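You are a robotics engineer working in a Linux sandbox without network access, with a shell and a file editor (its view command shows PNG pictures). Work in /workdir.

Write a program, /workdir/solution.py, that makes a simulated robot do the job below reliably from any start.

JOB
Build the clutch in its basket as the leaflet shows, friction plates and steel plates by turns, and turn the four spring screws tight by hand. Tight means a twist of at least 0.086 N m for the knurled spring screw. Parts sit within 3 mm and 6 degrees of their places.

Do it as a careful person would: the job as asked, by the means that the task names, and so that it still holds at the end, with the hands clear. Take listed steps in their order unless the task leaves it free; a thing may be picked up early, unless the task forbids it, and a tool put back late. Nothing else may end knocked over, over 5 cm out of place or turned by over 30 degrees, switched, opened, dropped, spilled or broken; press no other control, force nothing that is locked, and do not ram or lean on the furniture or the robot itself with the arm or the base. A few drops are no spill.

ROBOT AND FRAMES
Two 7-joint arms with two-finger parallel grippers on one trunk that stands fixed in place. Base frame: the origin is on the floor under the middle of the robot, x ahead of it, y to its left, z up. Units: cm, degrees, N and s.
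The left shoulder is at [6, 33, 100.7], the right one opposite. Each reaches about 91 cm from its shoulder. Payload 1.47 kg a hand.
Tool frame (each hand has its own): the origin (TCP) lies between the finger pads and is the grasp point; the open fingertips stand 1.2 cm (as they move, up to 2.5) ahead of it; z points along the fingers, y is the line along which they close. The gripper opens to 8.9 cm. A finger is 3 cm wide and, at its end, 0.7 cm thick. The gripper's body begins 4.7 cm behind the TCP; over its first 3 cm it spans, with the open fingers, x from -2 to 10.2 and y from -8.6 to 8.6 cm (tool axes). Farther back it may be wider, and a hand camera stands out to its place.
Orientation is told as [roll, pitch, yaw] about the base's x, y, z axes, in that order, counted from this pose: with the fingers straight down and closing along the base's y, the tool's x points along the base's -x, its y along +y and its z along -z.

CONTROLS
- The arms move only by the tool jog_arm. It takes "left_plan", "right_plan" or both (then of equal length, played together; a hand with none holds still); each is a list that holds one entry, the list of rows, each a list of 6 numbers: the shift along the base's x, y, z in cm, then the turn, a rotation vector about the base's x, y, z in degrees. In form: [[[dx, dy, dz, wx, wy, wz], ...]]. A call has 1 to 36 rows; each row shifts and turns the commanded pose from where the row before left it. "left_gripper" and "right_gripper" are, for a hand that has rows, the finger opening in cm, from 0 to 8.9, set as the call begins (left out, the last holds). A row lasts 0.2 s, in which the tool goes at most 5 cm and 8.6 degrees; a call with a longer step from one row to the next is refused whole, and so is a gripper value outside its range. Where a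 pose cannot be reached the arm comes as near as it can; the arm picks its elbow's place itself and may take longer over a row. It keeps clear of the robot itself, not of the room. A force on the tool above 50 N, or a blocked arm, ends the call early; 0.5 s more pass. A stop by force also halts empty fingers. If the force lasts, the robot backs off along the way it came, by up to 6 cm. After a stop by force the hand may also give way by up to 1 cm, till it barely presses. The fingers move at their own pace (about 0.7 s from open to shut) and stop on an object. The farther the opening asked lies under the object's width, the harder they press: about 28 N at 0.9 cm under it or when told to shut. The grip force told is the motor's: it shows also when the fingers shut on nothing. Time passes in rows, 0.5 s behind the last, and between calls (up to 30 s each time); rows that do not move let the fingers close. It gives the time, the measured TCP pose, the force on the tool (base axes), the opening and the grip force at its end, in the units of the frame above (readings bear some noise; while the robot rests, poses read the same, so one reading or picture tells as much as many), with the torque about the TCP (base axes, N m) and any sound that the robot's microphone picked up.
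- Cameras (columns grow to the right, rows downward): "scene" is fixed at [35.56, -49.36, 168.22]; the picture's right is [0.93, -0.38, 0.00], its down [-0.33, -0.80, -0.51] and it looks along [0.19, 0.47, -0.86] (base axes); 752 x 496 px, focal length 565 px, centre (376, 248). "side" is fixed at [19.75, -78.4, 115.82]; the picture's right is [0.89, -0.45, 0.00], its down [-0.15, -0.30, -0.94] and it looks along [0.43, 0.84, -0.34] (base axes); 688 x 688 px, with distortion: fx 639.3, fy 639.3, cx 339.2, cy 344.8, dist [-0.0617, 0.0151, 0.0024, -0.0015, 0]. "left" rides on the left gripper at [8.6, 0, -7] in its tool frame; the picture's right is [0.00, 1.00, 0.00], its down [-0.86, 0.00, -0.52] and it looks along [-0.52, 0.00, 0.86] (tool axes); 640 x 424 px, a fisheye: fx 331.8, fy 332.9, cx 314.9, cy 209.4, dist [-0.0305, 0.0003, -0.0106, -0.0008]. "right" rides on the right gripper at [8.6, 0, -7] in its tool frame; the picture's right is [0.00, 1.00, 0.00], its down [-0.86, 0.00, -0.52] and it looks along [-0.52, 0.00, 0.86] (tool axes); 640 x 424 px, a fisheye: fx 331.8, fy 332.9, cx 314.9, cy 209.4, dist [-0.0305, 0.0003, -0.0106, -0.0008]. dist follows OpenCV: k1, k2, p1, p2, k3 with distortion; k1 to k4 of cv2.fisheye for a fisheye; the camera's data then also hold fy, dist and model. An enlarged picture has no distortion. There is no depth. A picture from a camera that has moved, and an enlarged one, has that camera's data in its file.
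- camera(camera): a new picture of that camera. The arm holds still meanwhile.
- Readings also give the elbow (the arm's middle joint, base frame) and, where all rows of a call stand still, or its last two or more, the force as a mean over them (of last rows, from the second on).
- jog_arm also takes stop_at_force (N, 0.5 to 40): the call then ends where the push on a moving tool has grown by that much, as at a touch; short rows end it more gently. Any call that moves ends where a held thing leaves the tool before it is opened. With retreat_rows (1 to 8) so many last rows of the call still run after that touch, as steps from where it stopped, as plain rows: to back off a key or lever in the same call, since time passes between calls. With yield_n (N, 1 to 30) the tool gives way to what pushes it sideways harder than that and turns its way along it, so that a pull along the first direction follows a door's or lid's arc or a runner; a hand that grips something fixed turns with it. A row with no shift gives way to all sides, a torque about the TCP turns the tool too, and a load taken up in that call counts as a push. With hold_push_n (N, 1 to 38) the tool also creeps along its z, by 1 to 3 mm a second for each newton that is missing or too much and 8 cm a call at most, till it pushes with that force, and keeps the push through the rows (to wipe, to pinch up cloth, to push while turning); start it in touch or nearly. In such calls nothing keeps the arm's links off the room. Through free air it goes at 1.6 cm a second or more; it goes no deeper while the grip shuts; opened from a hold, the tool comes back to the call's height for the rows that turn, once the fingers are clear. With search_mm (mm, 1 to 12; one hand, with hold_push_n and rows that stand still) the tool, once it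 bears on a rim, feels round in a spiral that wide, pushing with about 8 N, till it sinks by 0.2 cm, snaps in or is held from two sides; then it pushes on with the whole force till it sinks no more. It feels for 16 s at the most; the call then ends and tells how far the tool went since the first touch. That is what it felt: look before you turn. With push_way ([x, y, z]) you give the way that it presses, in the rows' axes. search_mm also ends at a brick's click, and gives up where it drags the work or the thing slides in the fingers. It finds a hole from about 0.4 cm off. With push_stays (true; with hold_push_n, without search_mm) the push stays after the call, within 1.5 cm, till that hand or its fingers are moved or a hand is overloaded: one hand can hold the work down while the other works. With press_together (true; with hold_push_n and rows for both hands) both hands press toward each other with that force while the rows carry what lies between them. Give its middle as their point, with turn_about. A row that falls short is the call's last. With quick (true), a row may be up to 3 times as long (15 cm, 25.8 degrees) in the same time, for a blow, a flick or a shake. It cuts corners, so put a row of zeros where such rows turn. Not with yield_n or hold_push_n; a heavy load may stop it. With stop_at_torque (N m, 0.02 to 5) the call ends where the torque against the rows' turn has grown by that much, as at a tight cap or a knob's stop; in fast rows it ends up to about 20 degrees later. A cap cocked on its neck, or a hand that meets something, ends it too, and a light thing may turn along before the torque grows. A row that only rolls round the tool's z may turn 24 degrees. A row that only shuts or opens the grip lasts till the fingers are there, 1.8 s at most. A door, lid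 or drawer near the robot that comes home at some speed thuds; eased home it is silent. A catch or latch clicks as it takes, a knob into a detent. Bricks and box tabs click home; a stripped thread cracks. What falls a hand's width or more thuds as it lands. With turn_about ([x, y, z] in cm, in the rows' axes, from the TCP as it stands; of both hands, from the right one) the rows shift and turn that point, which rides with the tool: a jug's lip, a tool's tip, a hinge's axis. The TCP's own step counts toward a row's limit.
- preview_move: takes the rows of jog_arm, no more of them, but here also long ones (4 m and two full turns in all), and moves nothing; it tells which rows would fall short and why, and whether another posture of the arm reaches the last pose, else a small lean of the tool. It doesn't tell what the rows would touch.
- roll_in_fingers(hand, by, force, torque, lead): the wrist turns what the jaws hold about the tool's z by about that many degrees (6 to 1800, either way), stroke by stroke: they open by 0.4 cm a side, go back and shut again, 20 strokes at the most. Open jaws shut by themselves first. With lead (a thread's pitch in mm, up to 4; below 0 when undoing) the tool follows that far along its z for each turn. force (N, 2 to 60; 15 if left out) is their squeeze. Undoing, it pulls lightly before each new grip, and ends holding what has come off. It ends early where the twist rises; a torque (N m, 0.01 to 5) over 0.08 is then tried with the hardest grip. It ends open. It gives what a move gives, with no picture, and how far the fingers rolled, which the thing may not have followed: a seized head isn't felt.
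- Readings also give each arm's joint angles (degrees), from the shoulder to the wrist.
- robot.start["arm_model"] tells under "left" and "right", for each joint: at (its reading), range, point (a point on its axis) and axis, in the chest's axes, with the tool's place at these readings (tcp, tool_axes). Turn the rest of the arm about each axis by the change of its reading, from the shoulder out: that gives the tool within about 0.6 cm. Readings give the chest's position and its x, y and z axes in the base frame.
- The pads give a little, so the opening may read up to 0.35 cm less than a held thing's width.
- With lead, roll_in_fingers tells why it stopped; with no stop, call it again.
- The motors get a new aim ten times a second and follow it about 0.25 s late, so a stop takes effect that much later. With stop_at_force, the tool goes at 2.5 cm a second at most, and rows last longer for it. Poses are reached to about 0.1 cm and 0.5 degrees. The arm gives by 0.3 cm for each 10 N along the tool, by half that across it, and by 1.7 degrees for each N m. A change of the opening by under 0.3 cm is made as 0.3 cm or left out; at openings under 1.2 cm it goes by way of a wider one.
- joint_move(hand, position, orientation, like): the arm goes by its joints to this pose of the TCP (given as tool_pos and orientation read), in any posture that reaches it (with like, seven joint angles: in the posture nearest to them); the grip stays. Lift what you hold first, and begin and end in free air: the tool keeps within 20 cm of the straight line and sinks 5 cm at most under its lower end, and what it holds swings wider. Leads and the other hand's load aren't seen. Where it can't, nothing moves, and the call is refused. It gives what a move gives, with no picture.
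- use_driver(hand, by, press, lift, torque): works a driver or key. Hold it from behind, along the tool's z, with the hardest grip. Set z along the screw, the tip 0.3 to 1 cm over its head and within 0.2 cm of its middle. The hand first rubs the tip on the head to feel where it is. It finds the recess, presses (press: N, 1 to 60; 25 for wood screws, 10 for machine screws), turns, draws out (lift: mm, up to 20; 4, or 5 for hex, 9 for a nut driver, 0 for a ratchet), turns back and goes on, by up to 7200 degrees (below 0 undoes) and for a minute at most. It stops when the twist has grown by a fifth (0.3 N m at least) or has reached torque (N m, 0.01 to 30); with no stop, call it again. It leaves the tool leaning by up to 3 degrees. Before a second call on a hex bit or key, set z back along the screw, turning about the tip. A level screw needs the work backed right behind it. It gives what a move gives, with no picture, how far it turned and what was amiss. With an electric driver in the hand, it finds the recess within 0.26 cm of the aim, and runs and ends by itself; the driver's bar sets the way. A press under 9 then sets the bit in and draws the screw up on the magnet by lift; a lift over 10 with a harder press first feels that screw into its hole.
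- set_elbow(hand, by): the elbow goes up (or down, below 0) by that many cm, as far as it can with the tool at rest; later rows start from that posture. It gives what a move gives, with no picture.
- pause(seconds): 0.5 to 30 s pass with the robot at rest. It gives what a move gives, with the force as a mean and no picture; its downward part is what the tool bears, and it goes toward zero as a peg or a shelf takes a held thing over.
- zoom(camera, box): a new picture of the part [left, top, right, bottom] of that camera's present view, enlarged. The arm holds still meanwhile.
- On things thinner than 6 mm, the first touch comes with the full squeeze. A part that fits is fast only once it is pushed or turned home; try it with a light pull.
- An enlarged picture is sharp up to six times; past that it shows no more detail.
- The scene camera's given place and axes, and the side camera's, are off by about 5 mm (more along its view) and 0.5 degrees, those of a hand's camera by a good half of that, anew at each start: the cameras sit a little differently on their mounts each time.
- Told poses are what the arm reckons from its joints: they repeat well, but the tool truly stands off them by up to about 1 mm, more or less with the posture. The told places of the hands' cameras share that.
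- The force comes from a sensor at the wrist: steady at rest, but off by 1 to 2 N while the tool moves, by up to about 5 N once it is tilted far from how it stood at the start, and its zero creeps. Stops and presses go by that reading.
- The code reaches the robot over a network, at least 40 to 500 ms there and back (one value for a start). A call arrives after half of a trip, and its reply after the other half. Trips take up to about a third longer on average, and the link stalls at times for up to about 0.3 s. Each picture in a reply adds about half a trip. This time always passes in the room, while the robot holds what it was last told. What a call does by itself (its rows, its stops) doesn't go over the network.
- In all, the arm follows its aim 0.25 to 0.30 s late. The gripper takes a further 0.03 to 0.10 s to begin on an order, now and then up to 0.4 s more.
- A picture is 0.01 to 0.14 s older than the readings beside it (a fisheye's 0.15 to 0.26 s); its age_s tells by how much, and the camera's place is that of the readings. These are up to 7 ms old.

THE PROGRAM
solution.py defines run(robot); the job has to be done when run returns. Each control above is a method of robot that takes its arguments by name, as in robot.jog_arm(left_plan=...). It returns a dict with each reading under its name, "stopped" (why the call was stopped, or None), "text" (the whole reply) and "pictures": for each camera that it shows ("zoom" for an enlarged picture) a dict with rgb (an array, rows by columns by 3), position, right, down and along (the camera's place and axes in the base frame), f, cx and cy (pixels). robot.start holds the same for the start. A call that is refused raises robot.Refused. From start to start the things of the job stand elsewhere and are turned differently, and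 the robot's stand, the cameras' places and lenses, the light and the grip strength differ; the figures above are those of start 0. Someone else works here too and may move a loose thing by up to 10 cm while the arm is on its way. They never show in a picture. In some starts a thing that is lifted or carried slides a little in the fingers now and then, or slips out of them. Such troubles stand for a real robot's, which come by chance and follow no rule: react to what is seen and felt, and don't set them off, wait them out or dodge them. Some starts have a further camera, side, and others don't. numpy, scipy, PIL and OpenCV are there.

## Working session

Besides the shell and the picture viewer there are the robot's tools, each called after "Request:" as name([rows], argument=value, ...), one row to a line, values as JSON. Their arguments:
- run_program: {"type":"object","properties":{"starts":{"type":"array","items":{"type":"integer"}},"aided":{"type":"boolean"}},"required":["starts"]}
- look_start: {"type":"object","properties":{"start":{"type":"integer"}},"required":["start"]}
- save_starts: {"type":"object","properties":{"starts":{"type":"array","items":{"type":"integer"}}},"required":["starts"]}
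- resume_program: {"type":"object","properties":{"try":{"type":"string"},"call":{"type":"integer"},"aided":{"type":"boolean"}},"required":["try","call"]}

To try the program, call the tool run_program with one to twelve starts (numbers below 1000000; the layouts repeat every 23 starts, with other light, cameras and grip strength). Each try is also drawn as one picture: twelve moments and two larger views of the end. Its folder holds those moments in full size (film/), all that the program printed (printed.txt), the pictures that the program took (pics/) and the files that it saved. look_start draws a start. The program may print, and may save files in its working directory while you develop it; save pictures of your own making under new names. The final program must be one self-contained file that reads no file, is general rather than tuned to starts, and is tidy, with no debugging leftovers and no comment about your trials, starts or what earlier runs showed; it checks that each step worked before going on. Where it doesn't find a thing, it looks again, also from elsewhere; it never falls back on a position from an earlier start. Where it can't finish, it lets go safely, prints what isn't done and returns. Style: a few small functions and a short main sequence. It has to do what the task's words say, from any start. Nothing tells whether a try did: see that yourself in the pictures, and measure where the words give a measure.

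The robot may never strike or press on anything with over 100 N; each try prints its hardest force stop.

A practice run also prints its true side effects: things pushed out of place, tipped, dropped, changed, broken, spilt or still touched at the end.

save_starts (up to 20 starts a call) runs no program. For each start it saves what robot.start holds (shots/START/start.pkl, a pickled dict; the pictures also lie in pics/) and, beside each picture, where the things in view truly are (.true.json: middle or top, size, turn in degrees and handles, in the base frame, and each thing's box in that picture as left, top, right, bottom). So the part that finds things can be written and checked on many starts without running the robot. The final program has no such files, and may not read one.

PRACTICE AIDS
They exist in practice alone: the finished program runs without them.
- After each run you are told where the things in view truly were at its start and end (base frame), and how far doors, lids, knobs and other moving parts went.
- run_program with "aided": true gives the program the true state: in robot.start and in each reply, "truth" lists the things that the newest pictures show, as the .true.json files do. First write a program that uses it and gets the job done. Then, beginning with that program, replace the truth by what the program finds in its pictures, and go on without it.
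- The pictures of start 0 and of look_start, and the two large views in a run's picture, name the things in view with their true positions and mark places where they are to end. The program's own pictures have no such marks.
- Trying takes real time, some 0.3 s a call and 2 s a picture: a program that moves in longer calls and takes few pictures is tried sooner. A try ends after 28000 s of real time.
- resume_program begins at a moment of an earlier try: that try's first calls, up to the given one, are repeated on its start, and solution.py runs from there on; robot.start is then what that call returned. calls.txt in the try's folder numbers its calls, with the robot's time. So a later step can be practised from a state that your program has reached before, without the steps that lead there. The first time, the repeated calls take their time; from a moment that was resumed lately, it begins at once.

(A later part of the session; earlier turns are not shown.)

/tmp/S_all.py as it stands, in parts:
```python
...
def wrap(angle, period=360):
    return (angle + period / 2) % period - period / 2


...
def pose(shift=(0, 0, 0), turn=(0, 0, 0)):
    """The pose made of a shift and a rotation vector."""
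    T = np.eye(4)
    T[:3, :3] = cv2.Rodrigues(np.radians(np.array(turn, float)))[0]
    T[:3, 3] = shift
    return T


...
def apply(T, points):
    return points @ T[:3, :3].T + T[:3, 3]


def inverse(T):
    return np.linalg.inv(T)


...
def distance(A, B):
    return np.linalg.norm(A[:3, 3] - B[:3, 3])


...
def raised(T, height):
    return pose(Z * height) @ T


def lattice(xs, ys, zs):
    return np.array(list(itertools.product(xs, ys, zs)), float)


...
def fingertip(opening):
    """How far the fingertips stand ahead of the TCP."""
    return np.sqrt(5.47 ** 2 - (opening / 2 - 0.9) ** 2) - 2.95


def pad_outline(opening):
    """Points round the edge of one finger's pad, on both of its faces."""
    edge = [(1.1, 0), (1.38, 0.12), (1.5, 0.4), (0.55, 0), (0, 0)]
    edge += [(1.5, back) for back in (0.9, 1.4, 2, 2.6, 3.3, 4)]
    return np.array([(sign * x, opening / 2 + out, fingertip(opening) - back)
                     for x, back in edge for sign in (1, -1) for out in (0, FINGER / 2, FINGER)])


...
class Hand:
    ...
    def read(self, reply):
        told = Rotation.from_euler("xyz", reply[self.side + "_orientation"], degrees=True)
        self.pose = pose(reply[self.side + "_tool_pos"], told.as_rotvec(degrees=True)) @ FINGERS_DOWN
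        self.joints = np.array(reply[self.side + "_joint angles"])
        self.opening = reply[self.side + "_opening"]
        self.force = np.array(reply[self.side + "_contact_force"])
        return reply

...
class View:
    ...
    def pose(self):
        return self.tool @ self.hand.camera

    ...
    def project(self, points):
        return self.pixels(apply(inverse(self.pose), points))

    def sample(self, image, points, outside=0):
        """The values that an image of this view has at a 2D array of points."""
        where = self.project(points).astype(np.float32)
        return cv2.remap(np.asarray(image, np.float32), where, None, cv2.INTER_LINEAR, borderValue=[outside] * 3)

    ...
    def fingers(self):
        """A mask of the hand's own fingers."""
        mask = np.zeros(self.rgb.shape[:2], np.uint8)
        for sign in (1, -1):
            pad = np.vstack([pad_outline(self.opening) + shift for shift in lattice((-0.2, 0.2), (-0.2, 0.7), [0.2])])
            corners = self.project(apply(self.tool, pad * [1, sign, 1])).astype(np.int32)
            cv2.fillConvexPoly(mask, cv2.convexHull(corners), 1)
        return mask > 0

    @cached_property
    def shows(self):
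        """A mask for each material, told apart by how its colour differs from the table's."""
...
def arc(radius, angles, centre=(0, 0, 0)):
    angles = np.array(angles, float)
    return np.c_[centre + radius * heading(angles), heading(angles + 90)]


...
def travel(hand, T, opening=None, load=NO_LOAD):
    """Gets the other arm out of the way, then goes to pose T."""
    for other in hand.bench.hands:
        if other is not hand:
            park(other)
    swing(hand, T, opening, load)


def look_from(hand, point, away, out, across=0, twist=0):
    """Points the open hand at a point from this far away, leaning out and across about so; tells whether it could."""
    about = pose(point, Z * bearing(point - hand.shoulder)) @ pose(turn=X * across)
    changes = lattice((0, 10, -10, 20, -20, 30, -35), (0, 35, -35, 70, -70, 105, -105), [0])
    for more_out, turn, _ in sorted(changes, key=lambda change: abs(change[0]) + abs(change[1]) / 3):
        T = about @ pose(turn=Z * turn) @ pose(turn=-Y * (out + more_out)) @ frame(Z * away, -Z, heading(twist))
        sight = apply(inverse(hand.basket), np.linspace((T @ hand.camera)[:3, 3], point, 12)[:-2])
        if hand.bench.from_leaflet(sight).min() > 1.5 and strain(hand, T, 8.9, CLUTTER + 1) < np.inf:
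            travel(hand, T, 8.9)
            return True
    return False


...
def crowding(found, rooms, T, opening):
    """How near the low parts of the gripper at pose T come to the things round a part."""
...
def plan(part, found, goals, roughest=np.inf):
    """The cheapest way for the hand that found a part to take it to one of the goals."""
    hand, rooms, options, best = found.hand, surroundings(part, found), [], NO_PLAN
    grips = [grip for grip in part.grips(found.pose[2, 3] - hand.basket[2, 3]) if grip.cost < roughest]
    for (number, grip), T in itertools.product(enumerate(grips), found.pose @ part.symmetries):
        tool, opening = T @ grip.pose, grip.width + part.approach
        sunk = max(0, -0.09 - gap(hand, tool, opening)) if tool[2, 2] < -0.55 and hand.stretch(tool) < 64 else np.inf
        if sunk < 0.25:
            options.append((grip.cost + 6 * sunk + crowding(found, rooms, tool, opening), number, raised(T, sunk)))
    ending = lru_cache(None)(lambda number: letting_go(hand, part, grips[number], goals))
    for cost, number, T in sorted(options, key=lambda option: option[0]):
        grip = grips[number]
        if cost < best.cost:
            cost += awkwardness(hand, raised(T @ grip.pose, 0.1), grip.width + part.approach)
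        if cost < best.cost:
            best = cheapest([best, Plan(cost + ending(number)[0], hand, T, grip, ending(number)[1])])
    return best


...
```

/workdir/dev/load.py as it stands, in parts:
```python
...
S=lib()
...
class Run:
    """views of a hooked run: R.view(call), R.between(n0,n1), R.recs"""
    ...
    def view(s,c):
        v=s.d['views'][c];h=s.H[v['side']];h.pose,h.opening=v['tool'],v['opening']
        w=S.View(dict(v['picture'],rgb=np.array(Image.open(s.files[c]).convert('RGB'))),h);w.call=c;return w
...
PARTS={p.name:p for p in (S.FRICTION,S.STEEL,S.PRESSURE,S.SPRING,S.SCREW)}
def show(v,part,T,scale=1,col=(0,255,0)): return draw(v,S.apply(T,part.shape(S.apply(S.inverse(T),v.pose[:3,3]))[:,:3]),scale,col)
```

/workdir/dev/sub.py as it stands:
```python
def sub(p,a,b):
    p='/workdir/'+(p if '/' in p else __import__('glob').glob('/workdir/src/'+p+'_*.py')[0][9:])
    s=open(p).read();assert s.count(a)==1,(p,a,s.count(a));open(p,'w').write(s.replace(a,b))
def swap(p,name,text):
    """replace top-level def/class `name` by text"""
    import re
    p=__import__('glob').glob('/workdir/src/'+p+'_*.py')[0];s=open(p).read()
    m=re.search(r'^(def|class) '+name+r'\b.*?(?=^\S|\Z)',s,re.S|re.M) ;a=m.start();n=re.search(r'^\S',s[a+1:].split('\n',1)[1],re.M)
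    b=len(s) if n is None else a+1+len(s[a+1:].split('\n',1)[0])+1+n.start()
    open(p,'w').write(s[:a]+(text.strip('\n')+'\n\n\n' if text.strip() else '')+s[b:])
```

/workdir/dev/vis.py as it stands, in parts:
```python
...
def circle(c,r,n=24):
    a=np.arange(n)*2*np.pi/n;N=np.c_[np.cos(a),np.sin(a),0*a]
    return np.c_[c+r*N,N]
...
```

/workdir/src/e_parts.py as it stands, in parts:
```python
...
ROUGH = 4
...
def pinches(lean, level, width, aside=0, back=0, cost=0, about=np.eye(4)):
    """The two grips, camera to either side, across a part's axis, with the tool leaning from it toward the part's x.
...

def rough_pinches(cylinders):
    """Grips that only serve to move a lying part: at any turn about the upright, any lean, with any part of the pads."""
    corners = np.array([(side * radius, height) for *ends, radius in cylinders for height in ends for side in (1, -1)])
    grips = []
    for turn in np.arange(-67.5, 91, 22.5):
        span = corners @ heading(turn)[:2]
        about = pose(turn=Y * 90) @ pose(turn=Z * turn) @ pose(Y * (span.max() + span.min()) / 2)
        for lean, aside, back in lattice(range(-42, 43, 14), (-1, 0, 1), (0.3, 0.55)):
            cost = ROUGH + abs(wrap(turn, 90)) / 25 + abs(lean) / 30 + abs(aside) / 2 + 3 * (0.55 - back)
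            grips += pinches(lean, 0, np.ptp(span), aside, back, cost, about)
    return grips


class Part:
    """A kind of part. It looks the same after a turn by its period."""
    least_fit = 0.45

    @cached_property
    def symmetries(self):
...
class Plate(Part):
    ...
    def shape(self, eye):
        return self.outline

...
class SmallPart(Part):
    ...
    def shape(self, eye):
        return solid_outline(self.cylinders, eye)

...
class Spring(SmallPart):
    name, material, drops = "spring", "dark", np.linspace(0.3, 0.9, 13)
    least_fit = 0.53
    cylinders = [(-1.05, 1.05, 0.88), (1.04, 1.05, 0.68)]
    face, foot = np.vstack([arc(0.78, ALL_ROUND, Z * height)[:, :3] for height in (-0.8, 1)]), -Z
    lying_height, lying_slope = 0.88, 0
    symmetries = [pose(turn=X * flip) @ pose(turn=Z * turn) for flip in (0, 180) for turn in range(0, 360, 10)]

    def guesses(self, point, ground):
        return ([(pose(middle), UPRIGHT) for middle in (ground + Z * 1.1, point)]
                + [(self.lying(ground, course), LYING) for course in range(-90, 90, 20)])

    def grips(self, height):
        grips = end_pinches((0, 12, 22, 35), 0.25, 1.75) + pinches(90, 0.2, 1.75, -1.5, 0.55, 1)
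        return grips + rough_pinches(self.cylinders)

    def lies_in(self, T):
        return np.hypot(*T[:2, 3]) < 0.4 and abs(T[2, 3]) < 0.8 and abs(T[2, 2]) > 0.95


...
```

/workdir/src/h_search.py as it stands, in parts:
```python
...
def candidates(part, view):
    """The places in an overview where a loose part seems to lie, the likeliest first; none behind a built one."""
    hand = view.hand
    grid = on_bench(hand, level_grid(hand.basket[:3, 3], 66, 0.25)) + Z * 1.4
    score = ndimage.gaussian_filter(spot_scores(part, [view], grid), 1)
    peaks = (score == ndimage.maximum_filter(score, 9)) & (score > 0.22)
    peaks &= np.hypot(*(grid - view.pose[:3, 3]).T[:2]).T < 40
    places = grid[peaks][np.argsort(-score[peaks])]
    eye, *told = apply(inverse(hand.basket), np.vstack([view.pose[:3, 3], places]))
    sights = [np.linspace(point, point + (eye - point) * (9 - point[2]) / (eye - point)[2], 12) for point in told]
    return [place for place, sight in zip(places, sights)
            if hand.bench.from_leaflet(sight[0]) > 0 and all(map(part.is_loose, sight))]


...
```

```bash
cd /workdir; for s in 30 45; do cp -r runs/033_start$s keep/runs/; done; dev/py dev/summ.py 033 9 190 | cut -c1-190
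```

```text
== 033_start23 {'plan': 18, 'none': 8} [588 2017s] in

== 033_start24 {'plan': 20, 'none': 1} [572 1859s] in
[112 244s]   lower off 2.29 F [-0.9  0.3 -0.4] j [  6.  28.  15. 105.  -9.  48.  10.]
[337 717s]   lower off 0.30 F [ 0.5 -0.2 -0.1] j [ 28.  31. -20. 112.  17.  39. -12.]
[410 1034s]   lower off 0.48 F [ 0.   0.1 -0.2] j [ 79.  65. -22.  72. -76.  75. 134.]
[411 1036s]    jog_arm ['the right tool went since the first touch: [-0.07, 0.03, -0.56]', 'stopped in row 5 (right hand): it sank and bears again, or is held from two sides']
== 033_start26 {'plan': 21, 'none': 19} [702 2266s] in
[178 402s] inspect l pressure plate q0.51 s0.55 [63.54 47.69 75.74] tilt 8 err [-1.66 -9.51  0.74] true tilt 0 0.9s
[180 408s] reach_for TROUBLE the pressure plate has been moved
[420 974s]    jog_arm ['heard: thud', 'stopped in row 7 (right hand): the held thing left the tool']
[420 974s] swing TROUBLE the arm was stopped on its way
[420 974s] place TROUBLE the arm was stopped on its way
[578 1658s]    jog_arm ['stopped in row 7 (right hand): the held thing left the tool']
[578 1658s] swing TROUBLE the arm was stopped on its way
[578 1658s] place TROUBLE the arm was stopped on its way
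== 033_start27 {'plan': 19, 'none': 2} [580 1828s] in
[110 242s]   lower off 2.68 F [-2.4  2.1  4.5] j [ 13.  39.  13.  86. -10.  56.  14.]
[210 436s] reach_for TROUBLE the spring has been moved
[393 958s] inspect l spring q0.79 s0.36 [66.01  7.29 80.43] tilt 2 err [ 0.11  0.19 -0.27] true tilt 0 1.2s
[557 1631s]   lower off 0.52 F [ 0.7 -1.9  1.1] j [ 67.  63. -14.  75. -81.  81. 136.]
[558 1635s]    jog_arm ['the right tool went since the first touch: [0.07, -0.15, -0.61]', 'stopped in row 5 (right hand): it sank and bears again, or is held from two sides']
== 033_start30 {'plan': 9, 'none': 0} [444 1260s] ch
[258 695s]    jog_arm ["right hand out of reach, approached as far as the arm can: row 33 (row 33: the arm would meet the robot's body; short by 0.4 cm and 5.0 degrees)"]
[259 696s]    jog_arm ["right hand out of reach, approached as far as the arm can: row 1 (row 1: the arm would meet the robot's body; short by 0.5 cm and 5.0 degrees)"]
[261 698s]    jog_arm ["right hand out of reach, approached as far as the arm can: row 1 (row 1: the arm would meet the robot's body; short by 0.9 cm and 8.0 degrees)"]
[261 698s] swing TROUBLE the arm fell short
[261 698s] inspect TROUBLE the arm fell short
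[261 698s] choose TROUBLE the arm fell short
[267 723s]    jog_arm ["right hand out of reach, approached as far as the arm can: row 33 (row 33: the arm would meet the robot's body; short by 0.4 cm and 5.0 degrees)"]
[268 724s]    jog_arm ["right hand out of reach, approached as far as the arm can: row 1 (row 1: the arm would meet the robot's body; short by 0.5 cm and 5.0 degrees)"]
[269 725s]    jog_arm ["right hand out of reach, approached as far as the arm can: row 1 (row 1: the arm would meet the robot's body; short by 0.9 cm and 8.0 degrees)"]
== 033_start36 {'plan': 22, 'none': 3} [602 1998s] in
[71 174s]   lower off 0.30 F [-0.1 -0.3  0.4] j [ -2.  21.  12. 133. -10.  14.   2.]
[165 379s]   lower off 0.90 F [0.1 0.4 0.9] j [22. 37. -5. 91.  4. 53.  1.]
[264 595s]    jog_arm ['stopped in row 6 (right hand): the held thing left the tool']
[264 595s] pick TROUBLE the spring did not come up
[576 1791s]   swing miss r [-0.01 -0.   -0.17  0.1  -0.18 -0.  ] [   4.   61.   23.   74.   79.   72. -132.]
[579 1798s]   lower off 0.72 F [ 1.   0.2 -0.6] j [   4.   66.   23.   71.   78.   72. -135.]
[580 1803s]    jog_arm ['the right tool went since the first touch: [-0.09, -0.35, -0.65]', 'stopped in row 5 (right hand): it sank and bears again, or is held from two sides']
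== 033_start39 {'plan': 19, 'none': 3} [578 1900s] in
[81 188s]   swing miss r [ 0.06 -0.16 -0.05 -0.18 -0.27  0.06] [ 24.  53.  16.  58. -13.  70.  38.]
[188 409s]    jog_arm ['stopped in row 6 (left hand): the held thing left the tool']
[188 409s] swing TROUBLE the arm was stopped on its way
[188 409s] place TROUBLE the arm was stopped on its way
== 033_start42 {'plan': 19, 'none': 2} [575 1909s] in
[177 383s] reach_for TROUBLE the pressure plate has been moved
[490 1414s]   lower off 0.43 F [-0.3 -0.4 -0.6] j [  -3.   62.   16.   81.   80.   86. -141.]
[491 1419s]    jog_arm ['the right tool went since the first touch: [0.01, 0.03, -0.56]', 'stopped in row 5 (right hand): it sank and bears again, or is held from two sides']
MOVED 177 wooden plate rest [1.5 1.2 0. ]
== 033_start43 {'plan': 15, 'none': 0} [535 1893s] in
[54 156s]   lower off 0.29 F [ 0.3 -0.2  0.1] j [-11.  10.  40. 134.  -4.  51.  18.]
== 033_start45 {'plan': 46, 'none': 3} [1032 2917s] c
[210 482s] inspect r spring q0.58 s0.69 [60.8  -0.99 75.  ] tilt 0 err [-0.1   0.21 -0.1 ] true tilt 0 1.1s
[212 488s]   reach_for q0.86 s0.86 [60.8  -0.99 75.  ] tilt 0 err [-0.1   0.21 -0.1 ] true tilt 0 out [0. 0. 0.]
[239 551s] inspect r spring q0.56 s0.74 [61.   -6.82 74.96] tilt 0 err [-0.1   0.18 -0.14] true tilt 0 1.2s
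[241 558s]   reach_for q0.82 s1.00 [61.   -6.82 74.96] tilt 0 err [-0.1   0.18 -0.14] true tilt 0 out [0. 0. 0.]
[254 588s] inspect r spring q0.68 s0.54 [57.2  15.97 80.26] tilt 9 err [ 0.1  -0.03 -0.44] true tilt 0 1.1s
[304 703s] inspect r spring q0.63 s0.59 [57.   12.32 80.78] tilt 0 err [-0.1   0.22  0.08] true tilt 0 1.3s
[309 714s] inspect r spring q0.64 s0.63 [60.76 16.03 80.72] tilt 4 err [-0.04  0.23  0.02] true tilt 0 1.2s
[319 736s] inspect r spring q0.62 s0.58 [60.85 12.3  80.54] tilt 6 err [-0.15  0.2  -0.16] true tilt 0 1.1s
[404 1096s] inspect r screw q0.79 s0.97 [ 83.34 -11.76  74.75] tilt 97 err [-0.06  0.24 -0.25] true tilt 99 1.6s
```

```bash
cd /workdir; grep -h calibrate runs/033_start*/log.txt | cut -c1-120; awk -F'[][ ]' '$2>=495 && $2<=545' runs/033_start45/log.txt | grep -v "inspect r spring" | cut -c1-170 | head -24; awk -F'[][ ]' '$2>=250 && $2<=262' runs/033_start30/log.txt | cut -c1-150 | head -5
```

```text
[17 48s] calibrate left True 5 [63.99  4.03 73.96] [ 8.62  0.01 -7.14] [0.94 0.86 0.83 0.82 0.79 0.75 0.75 0.75 0.72 0.6
[33 91s] calibrate right True 5 [63.96  4.   74.03] [ 8.63 -0.01 -6.74] [0.94 0.89 0.89 0.89 0.85 0.84 0.83 0.82 0.78 0.
[16 45s] calibrate left True 5 [59.08 14.04 73.91] [ 8.83 -0.14 -7.19] [0.99 0.89 0.88 0.86 0.83 0.82 0.82 0.82 0.76 0.6
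[33 86s] calibrate right True 5 [58.97 13.98 73.99] [ 9.01 -0.07 -7.06] [0.94 0.85 0.84 0.83 0.81 0.78 0.77 0.76 0.76 0.
[14 41s] calibrate left True 5 [63.99  3.99 73.99] [ 8.53 -0.03 -7.18] [0.93 0.86 0.83 0.82 0.81 0.76 0.74 0.73 0.72 0.6
[32 86s] calibrate right True 5 [64.02  3.96 74.04] [ 8.65  0.27 -7.21] [0.94 0.85 0.84 0.83 0.79 0.77 0.73 0.73 0.73 0.
[16 45s] calibrate left True 5 [64.05  9.08 73.92] [ 8.81  0.08 -7.32] [0.97 0.89 0.88 0.85 0.83 0.8  0.73 0.69 0.68 0.6
[32 85s] calibrate right True 5 [64.02  8.98 74.05] [ 8.26  0.02 -6.9 ] [0.96 0.85 0.84 0.83 0.81 0.76 0.67 0.66 0.66 0.
[13 43s] calibrate left True 5 [44.01  8.96 74.02] [ 8.7  -0.08 -6.86] [0.93 0.86 0.86 0.85 0.83 0.82 0.78 0.76 0.75 0.6
[27 88s] calibrate right True 5 [43.98  8.99 74.01] [ 8.48  0.29 -6.86] [1.   0.88 0.86 0.84 0.82 0.82 0.77 0.73 0.73 0.
[16 45s] calibrate left True 5 [64.04 14.01 74.01] [ 8.51 -0.24 -7.05] [0.98 0.86 0.84 0.83 0.82 0.77 0.73 0.71 0.7  0.6
[33 88s] calibrate right True 5 [64.05 14.06 73.94] [ 8.99 -0.28 -7.42] [0.97 0.88 0.85 0.83 0.82 0.79 0.71 0.68 0.65 0.
[16 46s] calibrate left True 5 [63.99  4.01 73.99] [ 8.78 -0.1  -7.18] [0.95 0.88 0.83 0.82 0.77 0.75 0.73 0.68 0.68 0.6
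[33 88s] calibrate right True 5 [64.03  3.93 74.03] [ 8.27 -0.38 -6.92] [0.95 0.84 0.82 0.82 0.8  0.78 0.67 0.64 0.62 0.
[15 43s] calibrate left True 5 [58.98  3.88 73.97] [ 8.75  0.2  -7.16] [0.98 0.9  0.87 0.84 0.83 0.74 0.7  0.7  0.7  0.6
[31 84s] calibrate right True 5 [59.02  3.99 73.99] [ 8.74 -0.36 -6.83] [0.97 0.87 0.83 0.82 0.81 0.8  0.75 0.67 0.63 0.
[14 44s] calibrate left True 5 [39.04 14.01 74.01] [ 8.09  0.2  -6.08] [0.91 0.89 0.87 0.86 0.81 0.78 0.67 0.62 0.61 0.5
[29 86s] calibrate right True 5 [38.99 13.98 74.03] [ 8.5   0.04 -6.76] [0.97 0.86 0.86 0.86 0.85 0.84 0.82 0.82 0.77 0.
[15 43s] calibrate left True 5 [59.05 13.98 73.93] [ 8.71 -0.14 -7.37] [0.97 0.86 0.86 0.84 0.82 0.79 0.78 0.77 0.76 0.7
[31 86s] calibrate right True 5 [58.89 14.11 73.91] [ 8.74  0.14 -6.84] [0.98 0.85 0.83 0.83 0.81 0.81 0.81 0.8  0.74 0.
[495 1492s]   lower off 0.04 F [ 1.  -0.9  1.1] j [ 16.  52.  -8.  80.  10.  29. -27.]
[500 1506s]   lower off 0.05 F [ 0.2 -0.8 -0.3] j [ 24.  24. -10. 129.  18.  10. -14.]
[507 1520s] inspect r screw q0.72 s1.00 [ 56.62 -22.01  74.93] tilt 97 err [-0.08  0.09 -0.07] true tilt 99 1.9s
[507 1520s] plan r total 2.5 grip 1.0 crowd 0.0 w1.68 lean 90 goal [ 1.91 -1.91  8.5 ] 0.4s
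[509 1526s]   reach_for q0.81 s0.94 [ 56.62 -22.01  74.93] tilt 97 err [-0.08  0.09 -0.07] true tilt 99 out [0. 0. 0.]
[510 1532s]   lower off 0.05 F [ 0.2 -0.6 -0.3] j [ 10.  34.   2. 103.  -3.  51.   6.]
[514 1544s]   swing miss r [-0.09 -0.01 -0.15 -0.02 -0.   -0.32] [   6.   58.   20.   78.   82.   74. -134.]
[516 1550s]   lower off 0.08 F [-1.4  0.8 -0.8] j [   6.   64.   20.   74.   81.   74. -137.]
[524 1565s] inspect r screw q0.61 s0.98 [60.82 12.2  82.02] tilt 0 err [-0.08  0.1  -0.18] true tilt 0 1.9s
[529 1586s]   lower off 0.10 F [1.7 0.3 1.4] j [ -2.  32.  28.  96. -18.  56. -13.]
[530 1648s]    roll_in_fingers ['fingers rolled: 1060.0', 'strokes: 7']
[531 1723s]    roll_in_fingers ['fingers rolled: 1029.0', 'strokes: 8', 'stopped: the twist at the wrist rose to the torque asked for']
[532 1735s]    roll_in_fingers ['fingers rolled: 1.0', 'strokes: 2', 'stopped: the twist at the wrist rose to the torque asked for']
[539 1751s] inspect l screw q0.78 s0.67 [60.98 12.07 81.55] tilt 0 err [ 0.08 -0.03 -0.05] true tilt 0 2.0s
[544 1763s] inspect l spring q0.75 s0.51 [57.13 12.13 80.7 ] tilt 2 err [0.03 0.03 0.  ] true tilt 0 1.3s
[251 668s] inspect r spring q0.70 s0.57 [42.17 10.84 80.39] tilt 1 err [ 0.07 -0.06 -0.31] true tilt 0 1.1s
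[253 675s] candidates spring [[8.0, -7.0], [44.0, -14.0], [22.0, -13.0], [20.0, 3.0], [44.0, -21.0]]
[256 687s]    joint_move []
[258 695s]    jog_arm ["right hand out of reach, approached as far as the arm can: row 33 (row 33: the arm would meet the robot's body; short by 0.4 c
[259 696s]    jog_arm ["right hand out of reach, approached as far as the arm can: row 1 (row 1: the arm would meet the robot's body; short by 0.5 cm 
```

```bash
cd /workdir; cat dev/errs.py | head -30; dev/py dev/errs.py 033 | cut -c1-150 | tail -24
```

```text
"""errs.py PREFIX..: error stats by part, on the table"""
import sys,glob,re,numpy as np,collections
np.set_printoptions(precision=2,suppress=True)
D=collections.defaultdict(list)
for p in sys.argv[1:]:
  for d in glob.glob(f'/workdir/runs/{p}_start*'):
    for l in open(d+'/log.txt'):
        m=re.search(r'(inspect . |refit )(\w+ ?\w*) ?q?([\d.]+)? .*?\[([^\]]*)\] tilt (\d+) err \[([^\]]*)\]',l)
        if 'inspect' in l and m:
            e=np.array(m[6].split(),float);c=np.array(m[4].split(),float)
            D[(m[2].replace(' q0',''),'table' if c[2]<77 else 'built')].append(np.r_[e,float(re.search(r' q([\d.]+)',l)[1])])
for k,v in sorted(D.items()):
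    v=np.array(v);print(k,len(v),'mean',v.mean(0),'sd',v.std(0)[:3],'z',v[:,2].min(),v[:,2].max(),'xy',np.hypot(*v.T[:2]).max().round(2),'qmin',v[:,3].min())
('friction plate', 'built') 30 mean [0.02 0.01 0.01 0.85] sd [0.05 0.06 0.06] z -0.12 0.11 xy 0.17 qmin 0.77
('friction plate', 'table') 31 mean [0.01 0.   0.01 0.96] sd [0.04 0.05 0.06] z -0.1 0.16 xy 0.16 qmin 0.89
('pressure plate', 'built') 10 mean [ 0.01  0.01 -0.    0.93] sd [0.04 0.07 0.05] z -0.08 0.07 xy 0.16 qmin 0.9
('pressure plate', 'table') 13 mean [-0.11 -0.75 -0.02  0.95] sd [0.45 2.53 0.22] z -0.17 0.74 xy 9.65 qmin 0.51
('screw', 'built') 70 mean [ 0.02 -0.   -0.04  0.74] sd [0.04 0.05 0.06] z -0.18 0.15 xy 0.17 qmin 0.61
('screw', 'table') 69 mean [-0.03  0.03 -0.03  0.72] sd [0.08 0.1  0.1 ] z -0.28 0.21 xy 0.28 qmin 0.59
('spring', 'built') 129 mean [0.02 0.01 0.09 0.76] sd [0.05 0.08 0.13] z -0.44 0.25 xy 0.25 qmin 0.59
('spring', 'table') 41 mean [-0.    0.   -0.03  0.72] sd [0.05 0.06 0.06] z -0.15 0.08 xy 0.23 qmin 0.56
('steel plate', 'built') 20 mean [ 0.   -0.01  0.    0.9 ] sd [0.04 0.05 0.04] z -0.09 0.06 xy 0.14 qmin 0.8
('steel plate', 'table') 22 mean [-0.    0.02 -0.06  1.  ] sd [0.04 0.06 0.05] z -0.17 0.02 xy 0.17 qmin 0.98
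```

```bash
cd /workdir; grep -B7 -A1 "0.0 cm wide" runs/033_start45/log.txt | cut -c1-170 | head -12; cat > /tmp/a.py <<'E'
from load import *
R=Run('033_start45')
bad=[r for r in R.recs if r[0]=='pick!'][0];rec=[r for r in R.recs if r[0]=='reach' and r[2]<=bad[1]][-1]
T,G=rec[4],rec[5];print(rec[:3]);print(T@G);held=S.inverse(G)
for s,r in((1.15,.85),(0,.975),(-1.5,.27)):
    P=S.apply(held,S.arc(r,range(0,360,5),S.Z*s)[:,:3]);print(s,P[P[:,1].argmax()],P[P[:,1].argmin()],S.fingertip(2.8))
v=R.view(rec[2]);a=show(v,S.SCREW,T)
R2=Run('033_start30');w=R2.view(253);b=(255*(w.rgb/255)**.7).astype('uint8');b[w.shows['dark']]=(255,0,255)
Image.fromarray(np.hstack([cv2.resize(a,(560,424)),b])).save('/tmp/v/a.png')
E
dev/py /tmp/a.py
```

```text
[453 1368s] inspect l spring q0.73 s0.47 [57.19 12.24 80.36] tilt 2 err [ 0.09  0.14 -0.34] true tilt 0 1.2s
[456 1379s] candidates screw [[84.0, -12.0], [77.0, -22.0]]
[461 1389s] inspect r screw q0.72 s0.96 [ 83.32 -11.73  74.82] tilt 98 err [-0.08  0.27 -0.18] true tilt 99 1.7s
[461 1389s] plan r none direct 0.1s
[463 1396s] plan r total 10.0 grip 7.1 crowd 0.0 w2.13 lean 116 goal [ -2.34 -36.38   0.97] 0.7s
[465 1404s]   reach_for q0.74 s0.97 [ 83.32 -11.73  75.06] tilt 98 err [-0.08  0.27  0.06] true tilt 99 out [0. 0. 0.]
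[466 1410s]   lower off 0.04 F [ 0.5 -0.8 -0.2] j [ 19.  71. -14.  46.  30.  42.  39.]
[467 1411s] pick TROUBLE the grip on the screw is 0.0 cm wide
[467 1411s] put_back
('reach', 463, 465)
[[  0.73  -0.58   0.36  83.55]
 [ -0.67  -0.7    0.23 -12.84]
 [  0.12  -0.41  -0.9   77.22]
 [  0.     0.     0.     1.  ]]
1.15 [0.23 0.51 2.87] [-0.35 -1.06  2.56] 2.4971001459492186
0 [-0.67  1.06  2.39] [-1.33 -0.74  2.04] 2.4971001459492186
-1.5 [-2.13  0.99  1.62] [-2.31  0.49  1.52] 2.4971001459492186
```

View /tmp/v/a.png

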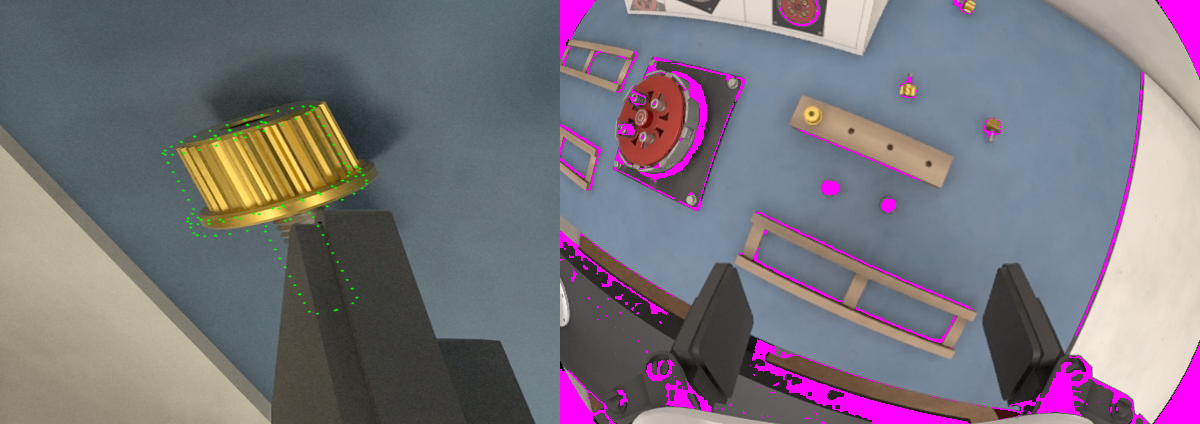

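```bash
cd /workdir; cat > /tmp/e.py <<'E'
from sub import *
swap('e','rough_pinches','''
def rough_pinches(cylinders):
    """Grips that only serve to move a lying part: at any turn and lean, wherever the pads cover its widest points."""
    corners = np.array([(0, side * radius, z) for *ends, radius in cylinders for z in ends for side in (1, -1)])
    grips = []
    for turn in np.arange(-67.5, 91, 22.5):
        about = pose(turn=Y * 90) @ pose(turn=Z * turn)
        span = corners @ about[:3, 1]
        touches = np.array([corners[abs(span - end) < 0.02].mean(0) for end in (span.min(), span.max())])
        about[:3, 3], width = touches.mean(0), np.ptp(span)
        for lean, aside, back in lattice(range(-42, 43, 14), (-0.9, -0.6, 0, 0.6, 0.9), (0.4, 0.6, 0.8)):
            pair = pinches(lean, 0, width, aside, back, 0, about)
            x, _, z = apply(inverse(pair[0].pose), touches).T
            cover = min(1.5 - abs(x).max(), fingertip(width) - z.max(), 0.6)
            cost = ROUGH + abs(wrap(turn, 90)) / 30 + abs(lean) / 30 + abs(aside) / 2 + 10 * (0.6 - cover)
            grips += [grip._replace(cost=cost) for grip in pair if cover > 0.35]
    return grips
''')
sub('i','options.append((grip.cost + 6 * sunk + crowding(found, rooms, tool, opening), number, raised(T, sunk)))',
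'''cost = grip.cost + sunk * (6 if grip.cost < ROUGH else 12) + crowding(found, rooms, tool, opening)
            options.append((cost, number, raised(T, sunk)))''')
sub('e','least_fit = 0.53','least_fit = 0.5')
sub('c','''        mask = np.zeros(self.rgb.shape[:2], np.uint8)
        for sign in (1, -1):
            pad = np.vstack([pad_outline(self.opening) + shift for shift in lattice((-0.2, 0.2), (-0.2, 0.7), [0.2])])
            corners = self.project(apply(self.tool, pad * [1, sign, 1])).astype(np.int32)
            cv2.fillConvexPoly(mask, cv2.convexHull(corners), 1)
''','''        mask = np.zeros(self.rgb.shape[:2], np.uint8)
        pad = np.vstack([pad_outline(self.opening) + shift for shift in lattice((-0.2, 0.2), (-0.2, 0.7), [0.2])])
        linkage = lattice((-1.5, 1.5), self.opening / 2 + np.array([0, 2.2]), [fingertip(self.opening) - 3.4])
        linkage = np.vstack([linkage, lattice((-1.5, 1.5), (2, 6 + 0.42 * self.opening), (-3, -5))])
        for piece, sign in itertools.product((pad, linkage), (1, -1)):
            corners = self.project(apply(self.tool, piece * [1, sign, 1])).astype(np.int32)
            cv2.fillConvexPoly(mask, cv2.convexHull(corners), 1)
''')
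sub('h','''    peaks &= np.hypot(*(grid - view.pose[:3, 3]).T[:2]).T < 40
''','''    bench = view.sample(view.shows["table"], grid) + (grid[..., 2] > hand.basket[2, 3] + 2)
    peaks &= ndimage.uniform_filter(bench, int(8 * part.radius) + 16) > 0.3
    peaks &= np.hypot(*(grid - view.pose[:3, 3]).T[:2]).T < 40
''')
sub('g','''            travel(hand, T, 8.9)
            return True
''','''            with suppress(Trouble):
                travel(hand, T, 8.9)
            return distance(hand.pose, T) < 1
''')
E
dev/py /tmp/e.py; cat > dev/cands.py <<'E'
"""cands.py RUN...: for every overview with truth: rank of true loose parts among candidates, false ones"""
from load import *
import collections
KEY={'spring':'clutch spring','screw':'knurled spring screw','steel plate':'plain steel plate','friction plate':'brown friction plate','pressure plate':'red pressure plate'}
st=collections.defaultdict(lambda:[0,0,0,0])
for name in sys.argv[1:]:
    R=Run(name);L=open(R.dir+'/log.txt').read().split('\n')
    seen=collections.Counter()
    for l in L:
        if ' candidates ' not in l: continue
        c=int(l[1:].split()[0]);pn=l.split(' candidates ')[1].split(' [')[0];seen[pn]+=1
        if seen[pn] not in(1,3,4) or c not in R.calls: continue
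        v=R.view(c);part=PARTS[pn];C=S.candidates(part,v)
        tr=[np.array(t['centre']) for t in R.d['views'][c]['truth'] if t['name']==KEY[pn] and t['centre'][2]<77]
        ok=[any(np.hypot(*(p-t)[:2])<2 for t in tr) for p in C];miss=[t[:2].round() for t in tr if not any(np.hypot(*(p-t)[:2])<2 for p in C)]
        s=st[pn];s[0]+=sum(ok);s[1]+=len(ok)-sum(ok);s[2]+=len(miss);s[3]+=bool(ok) and not ok[0] and any(ok)
        if miss or (ok and not ok[0]): print(name[-7:],c,pn,'miss',*miss,'false',*[p[:2].round() for p,o in zip(C,ok) if not o][:4])
print('true,false,missed,falsefirst',dict(st))
E
(dev/py dev/cands.py 033_start{23,24,26,30,43} >/tmp/o1 &  dev/py dev/cands.py 033_start{27,36,39,42,45} > /tmp/o2; wait); cat /tmp/o1 /tmp/o2 | cut -c1-190
```

```text
start23 288 spring miss false [ 43. -21.] [ 43. -17.] [70. 10.] [58. 10.]
start26 223 spring miss [52. -7.] false [71. 10.] [58. 10.] [67. -2.] [63. -3.]
start26 271 spring miss [52. -7.] false [71. 10.] [57. 10.] [68. -1.] [57.  3.]
start26 305 spring miss [52. -7.] false [71. 10.] [58. 10.] [68. -2.] [61. -2.]
true,false,missed,falsefirst {'friction plate': [20, 0, 0, 0], 'steel plate': [10, 2, 0, 0], 'pressure plate': [5, 0, 0, 0], 'spring': [33, 282, 3, 2], 'screw': [30, 0, 0, 0]}
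start45 484 screw miss [ 85. -11.] false
true,false,missed,falsefirst {'friction plate': [20, 0, 0, 0], 'steel plate': [10, 6, 0, 0], 'pressure plate': [5, 0, 0, 0], 'spring': [38, 258, 0, 0], 'screw': [35, 0, 1, 0]}
```

```bash
cd /workdir; cat > /tmp/a.py <<'E'
from load import *
ims=[]
for n,c,p in(('033_start26',223,(52,-7.3,75.4)),('033_start45',484,(84.8,-10.6,75.4))):
    R=Run(n);w=R.view(c);b=(255*(w.rgb/255)**.7).astype('uint8');b[w.shows['dark']]=(255,0,255);m=w.fingers();b[m]=b[m]//2+np.uint8([0,90,0])
    u=w.project(np.array(p)).astype(int);cv2.circle(b,tuple(u.tolist()),16,(255,255,0),1);ims.append(b)
Image.fromarray(np.hstack(ims)).save('/tmp/v/a.png')
E
dev/py /tmp/a.py
```

```text
(no output)
```

View /tmp/v/a.png

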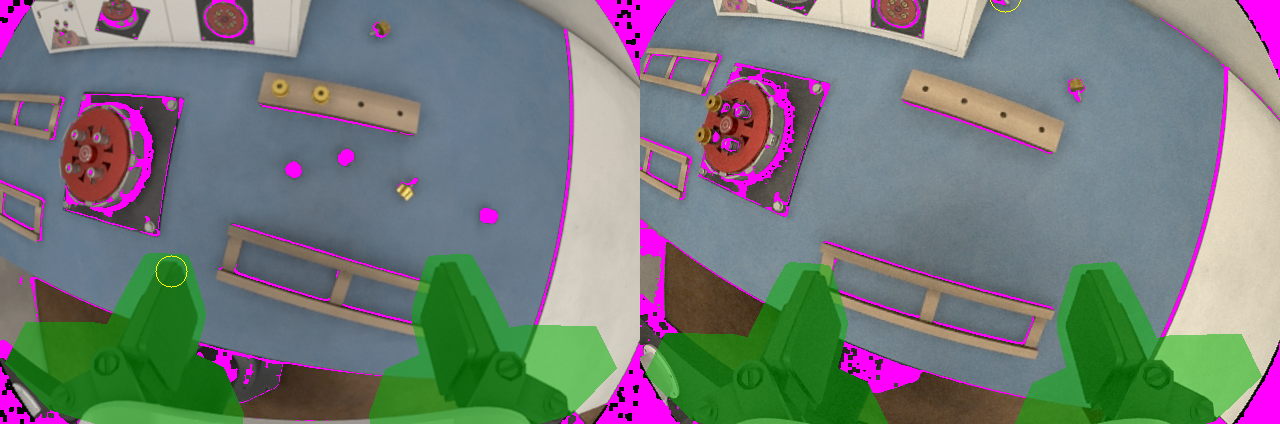

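```bash
cd /workdir; cp -r src keep/src_033b; awk 'length>120{print FILENAME":"FNR": "$0}' src/*.py; python -m pyflakes --version 2>&1 | head -1
```

```text
src/b_hand.py:47:         self.camera = inverse(self.pose) @ frame(picture["position"], np.array(picture["along"]), np.array(picture["right"]))
src/c_view.py:64:         grey = ndimage.binary_opening(abs(cv2.blur(warm + yellow, (patch, patch)) - 0.49) < 0.055, np.ones((2 * patch,) * 2))
src/c_view.py:69:         return {"table": bluish & ~(dark & (warm + yellow > 0.17)), "dark": dark & (warm + yellow < 0.7) & ~grey & ~self.fingers(),
src/d_fit.py:38:     hidden = [((out < radius - 0.02) & (up > low + 0.01) & (up < high - 0.01)).any(1) for low, high, radius in cylinders]
src/d_fit.py:74:         step = least_squares(lambda s: np.r_[edge_misses(start @ pose(s[:3], s[3:]), views, edges), np.tile(s * stiffness, 20)],
src/i_handle.py:46:     return cost + sum(3 * np.exp(-np.linalg.norm(step_between(T, other) / np.repeat([4, 25], 3))) for other in hand.bench.failed)
src/i_handle.py:54:         if cost < best[0] and T[2, 2] < 0.2 and hand.stretch(T) < 64 and gap(hand, raised(T, part.drops[-1]), opening) >= 0:
src/i_handle.py:105:     also = other.stretch(frame(found.pose[:3, 3], -Z)) < 64 and inspect(other, part, found.pose[:3, 3], [(found.pose, LOOSE)])
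src/i_handle.py:135:     tries = [fit(part.shape, [view], T, reaches, PINCHED) for reaches in ((0.15, 0.1, 0.08), (0.5, 0.3, 0.2, 0.12, 0.08))]
src/j_main.py:22:         ways = [(away + 4, out), (away, out, 0, 110), (away, out, 0, -110), (away, out + 25), (away, out + 5, -30 * side)]
src/j_main.py:77:     ways = [(hand, hand.basket @ pose(place, Z * turn) @ grip.pose) for hand in bench.hands for turn in (45, 135, 225, 315)]
src/j_main.py:103:     for part, top in ((FRICTION, 3.87), (STEEL, 4.0), (FRICTION, 4.32), (STEEL, 4.45), (FRICTION, 4.77), (PRESSURE, 5.5)):
python3.13: No module named pyflakes
```

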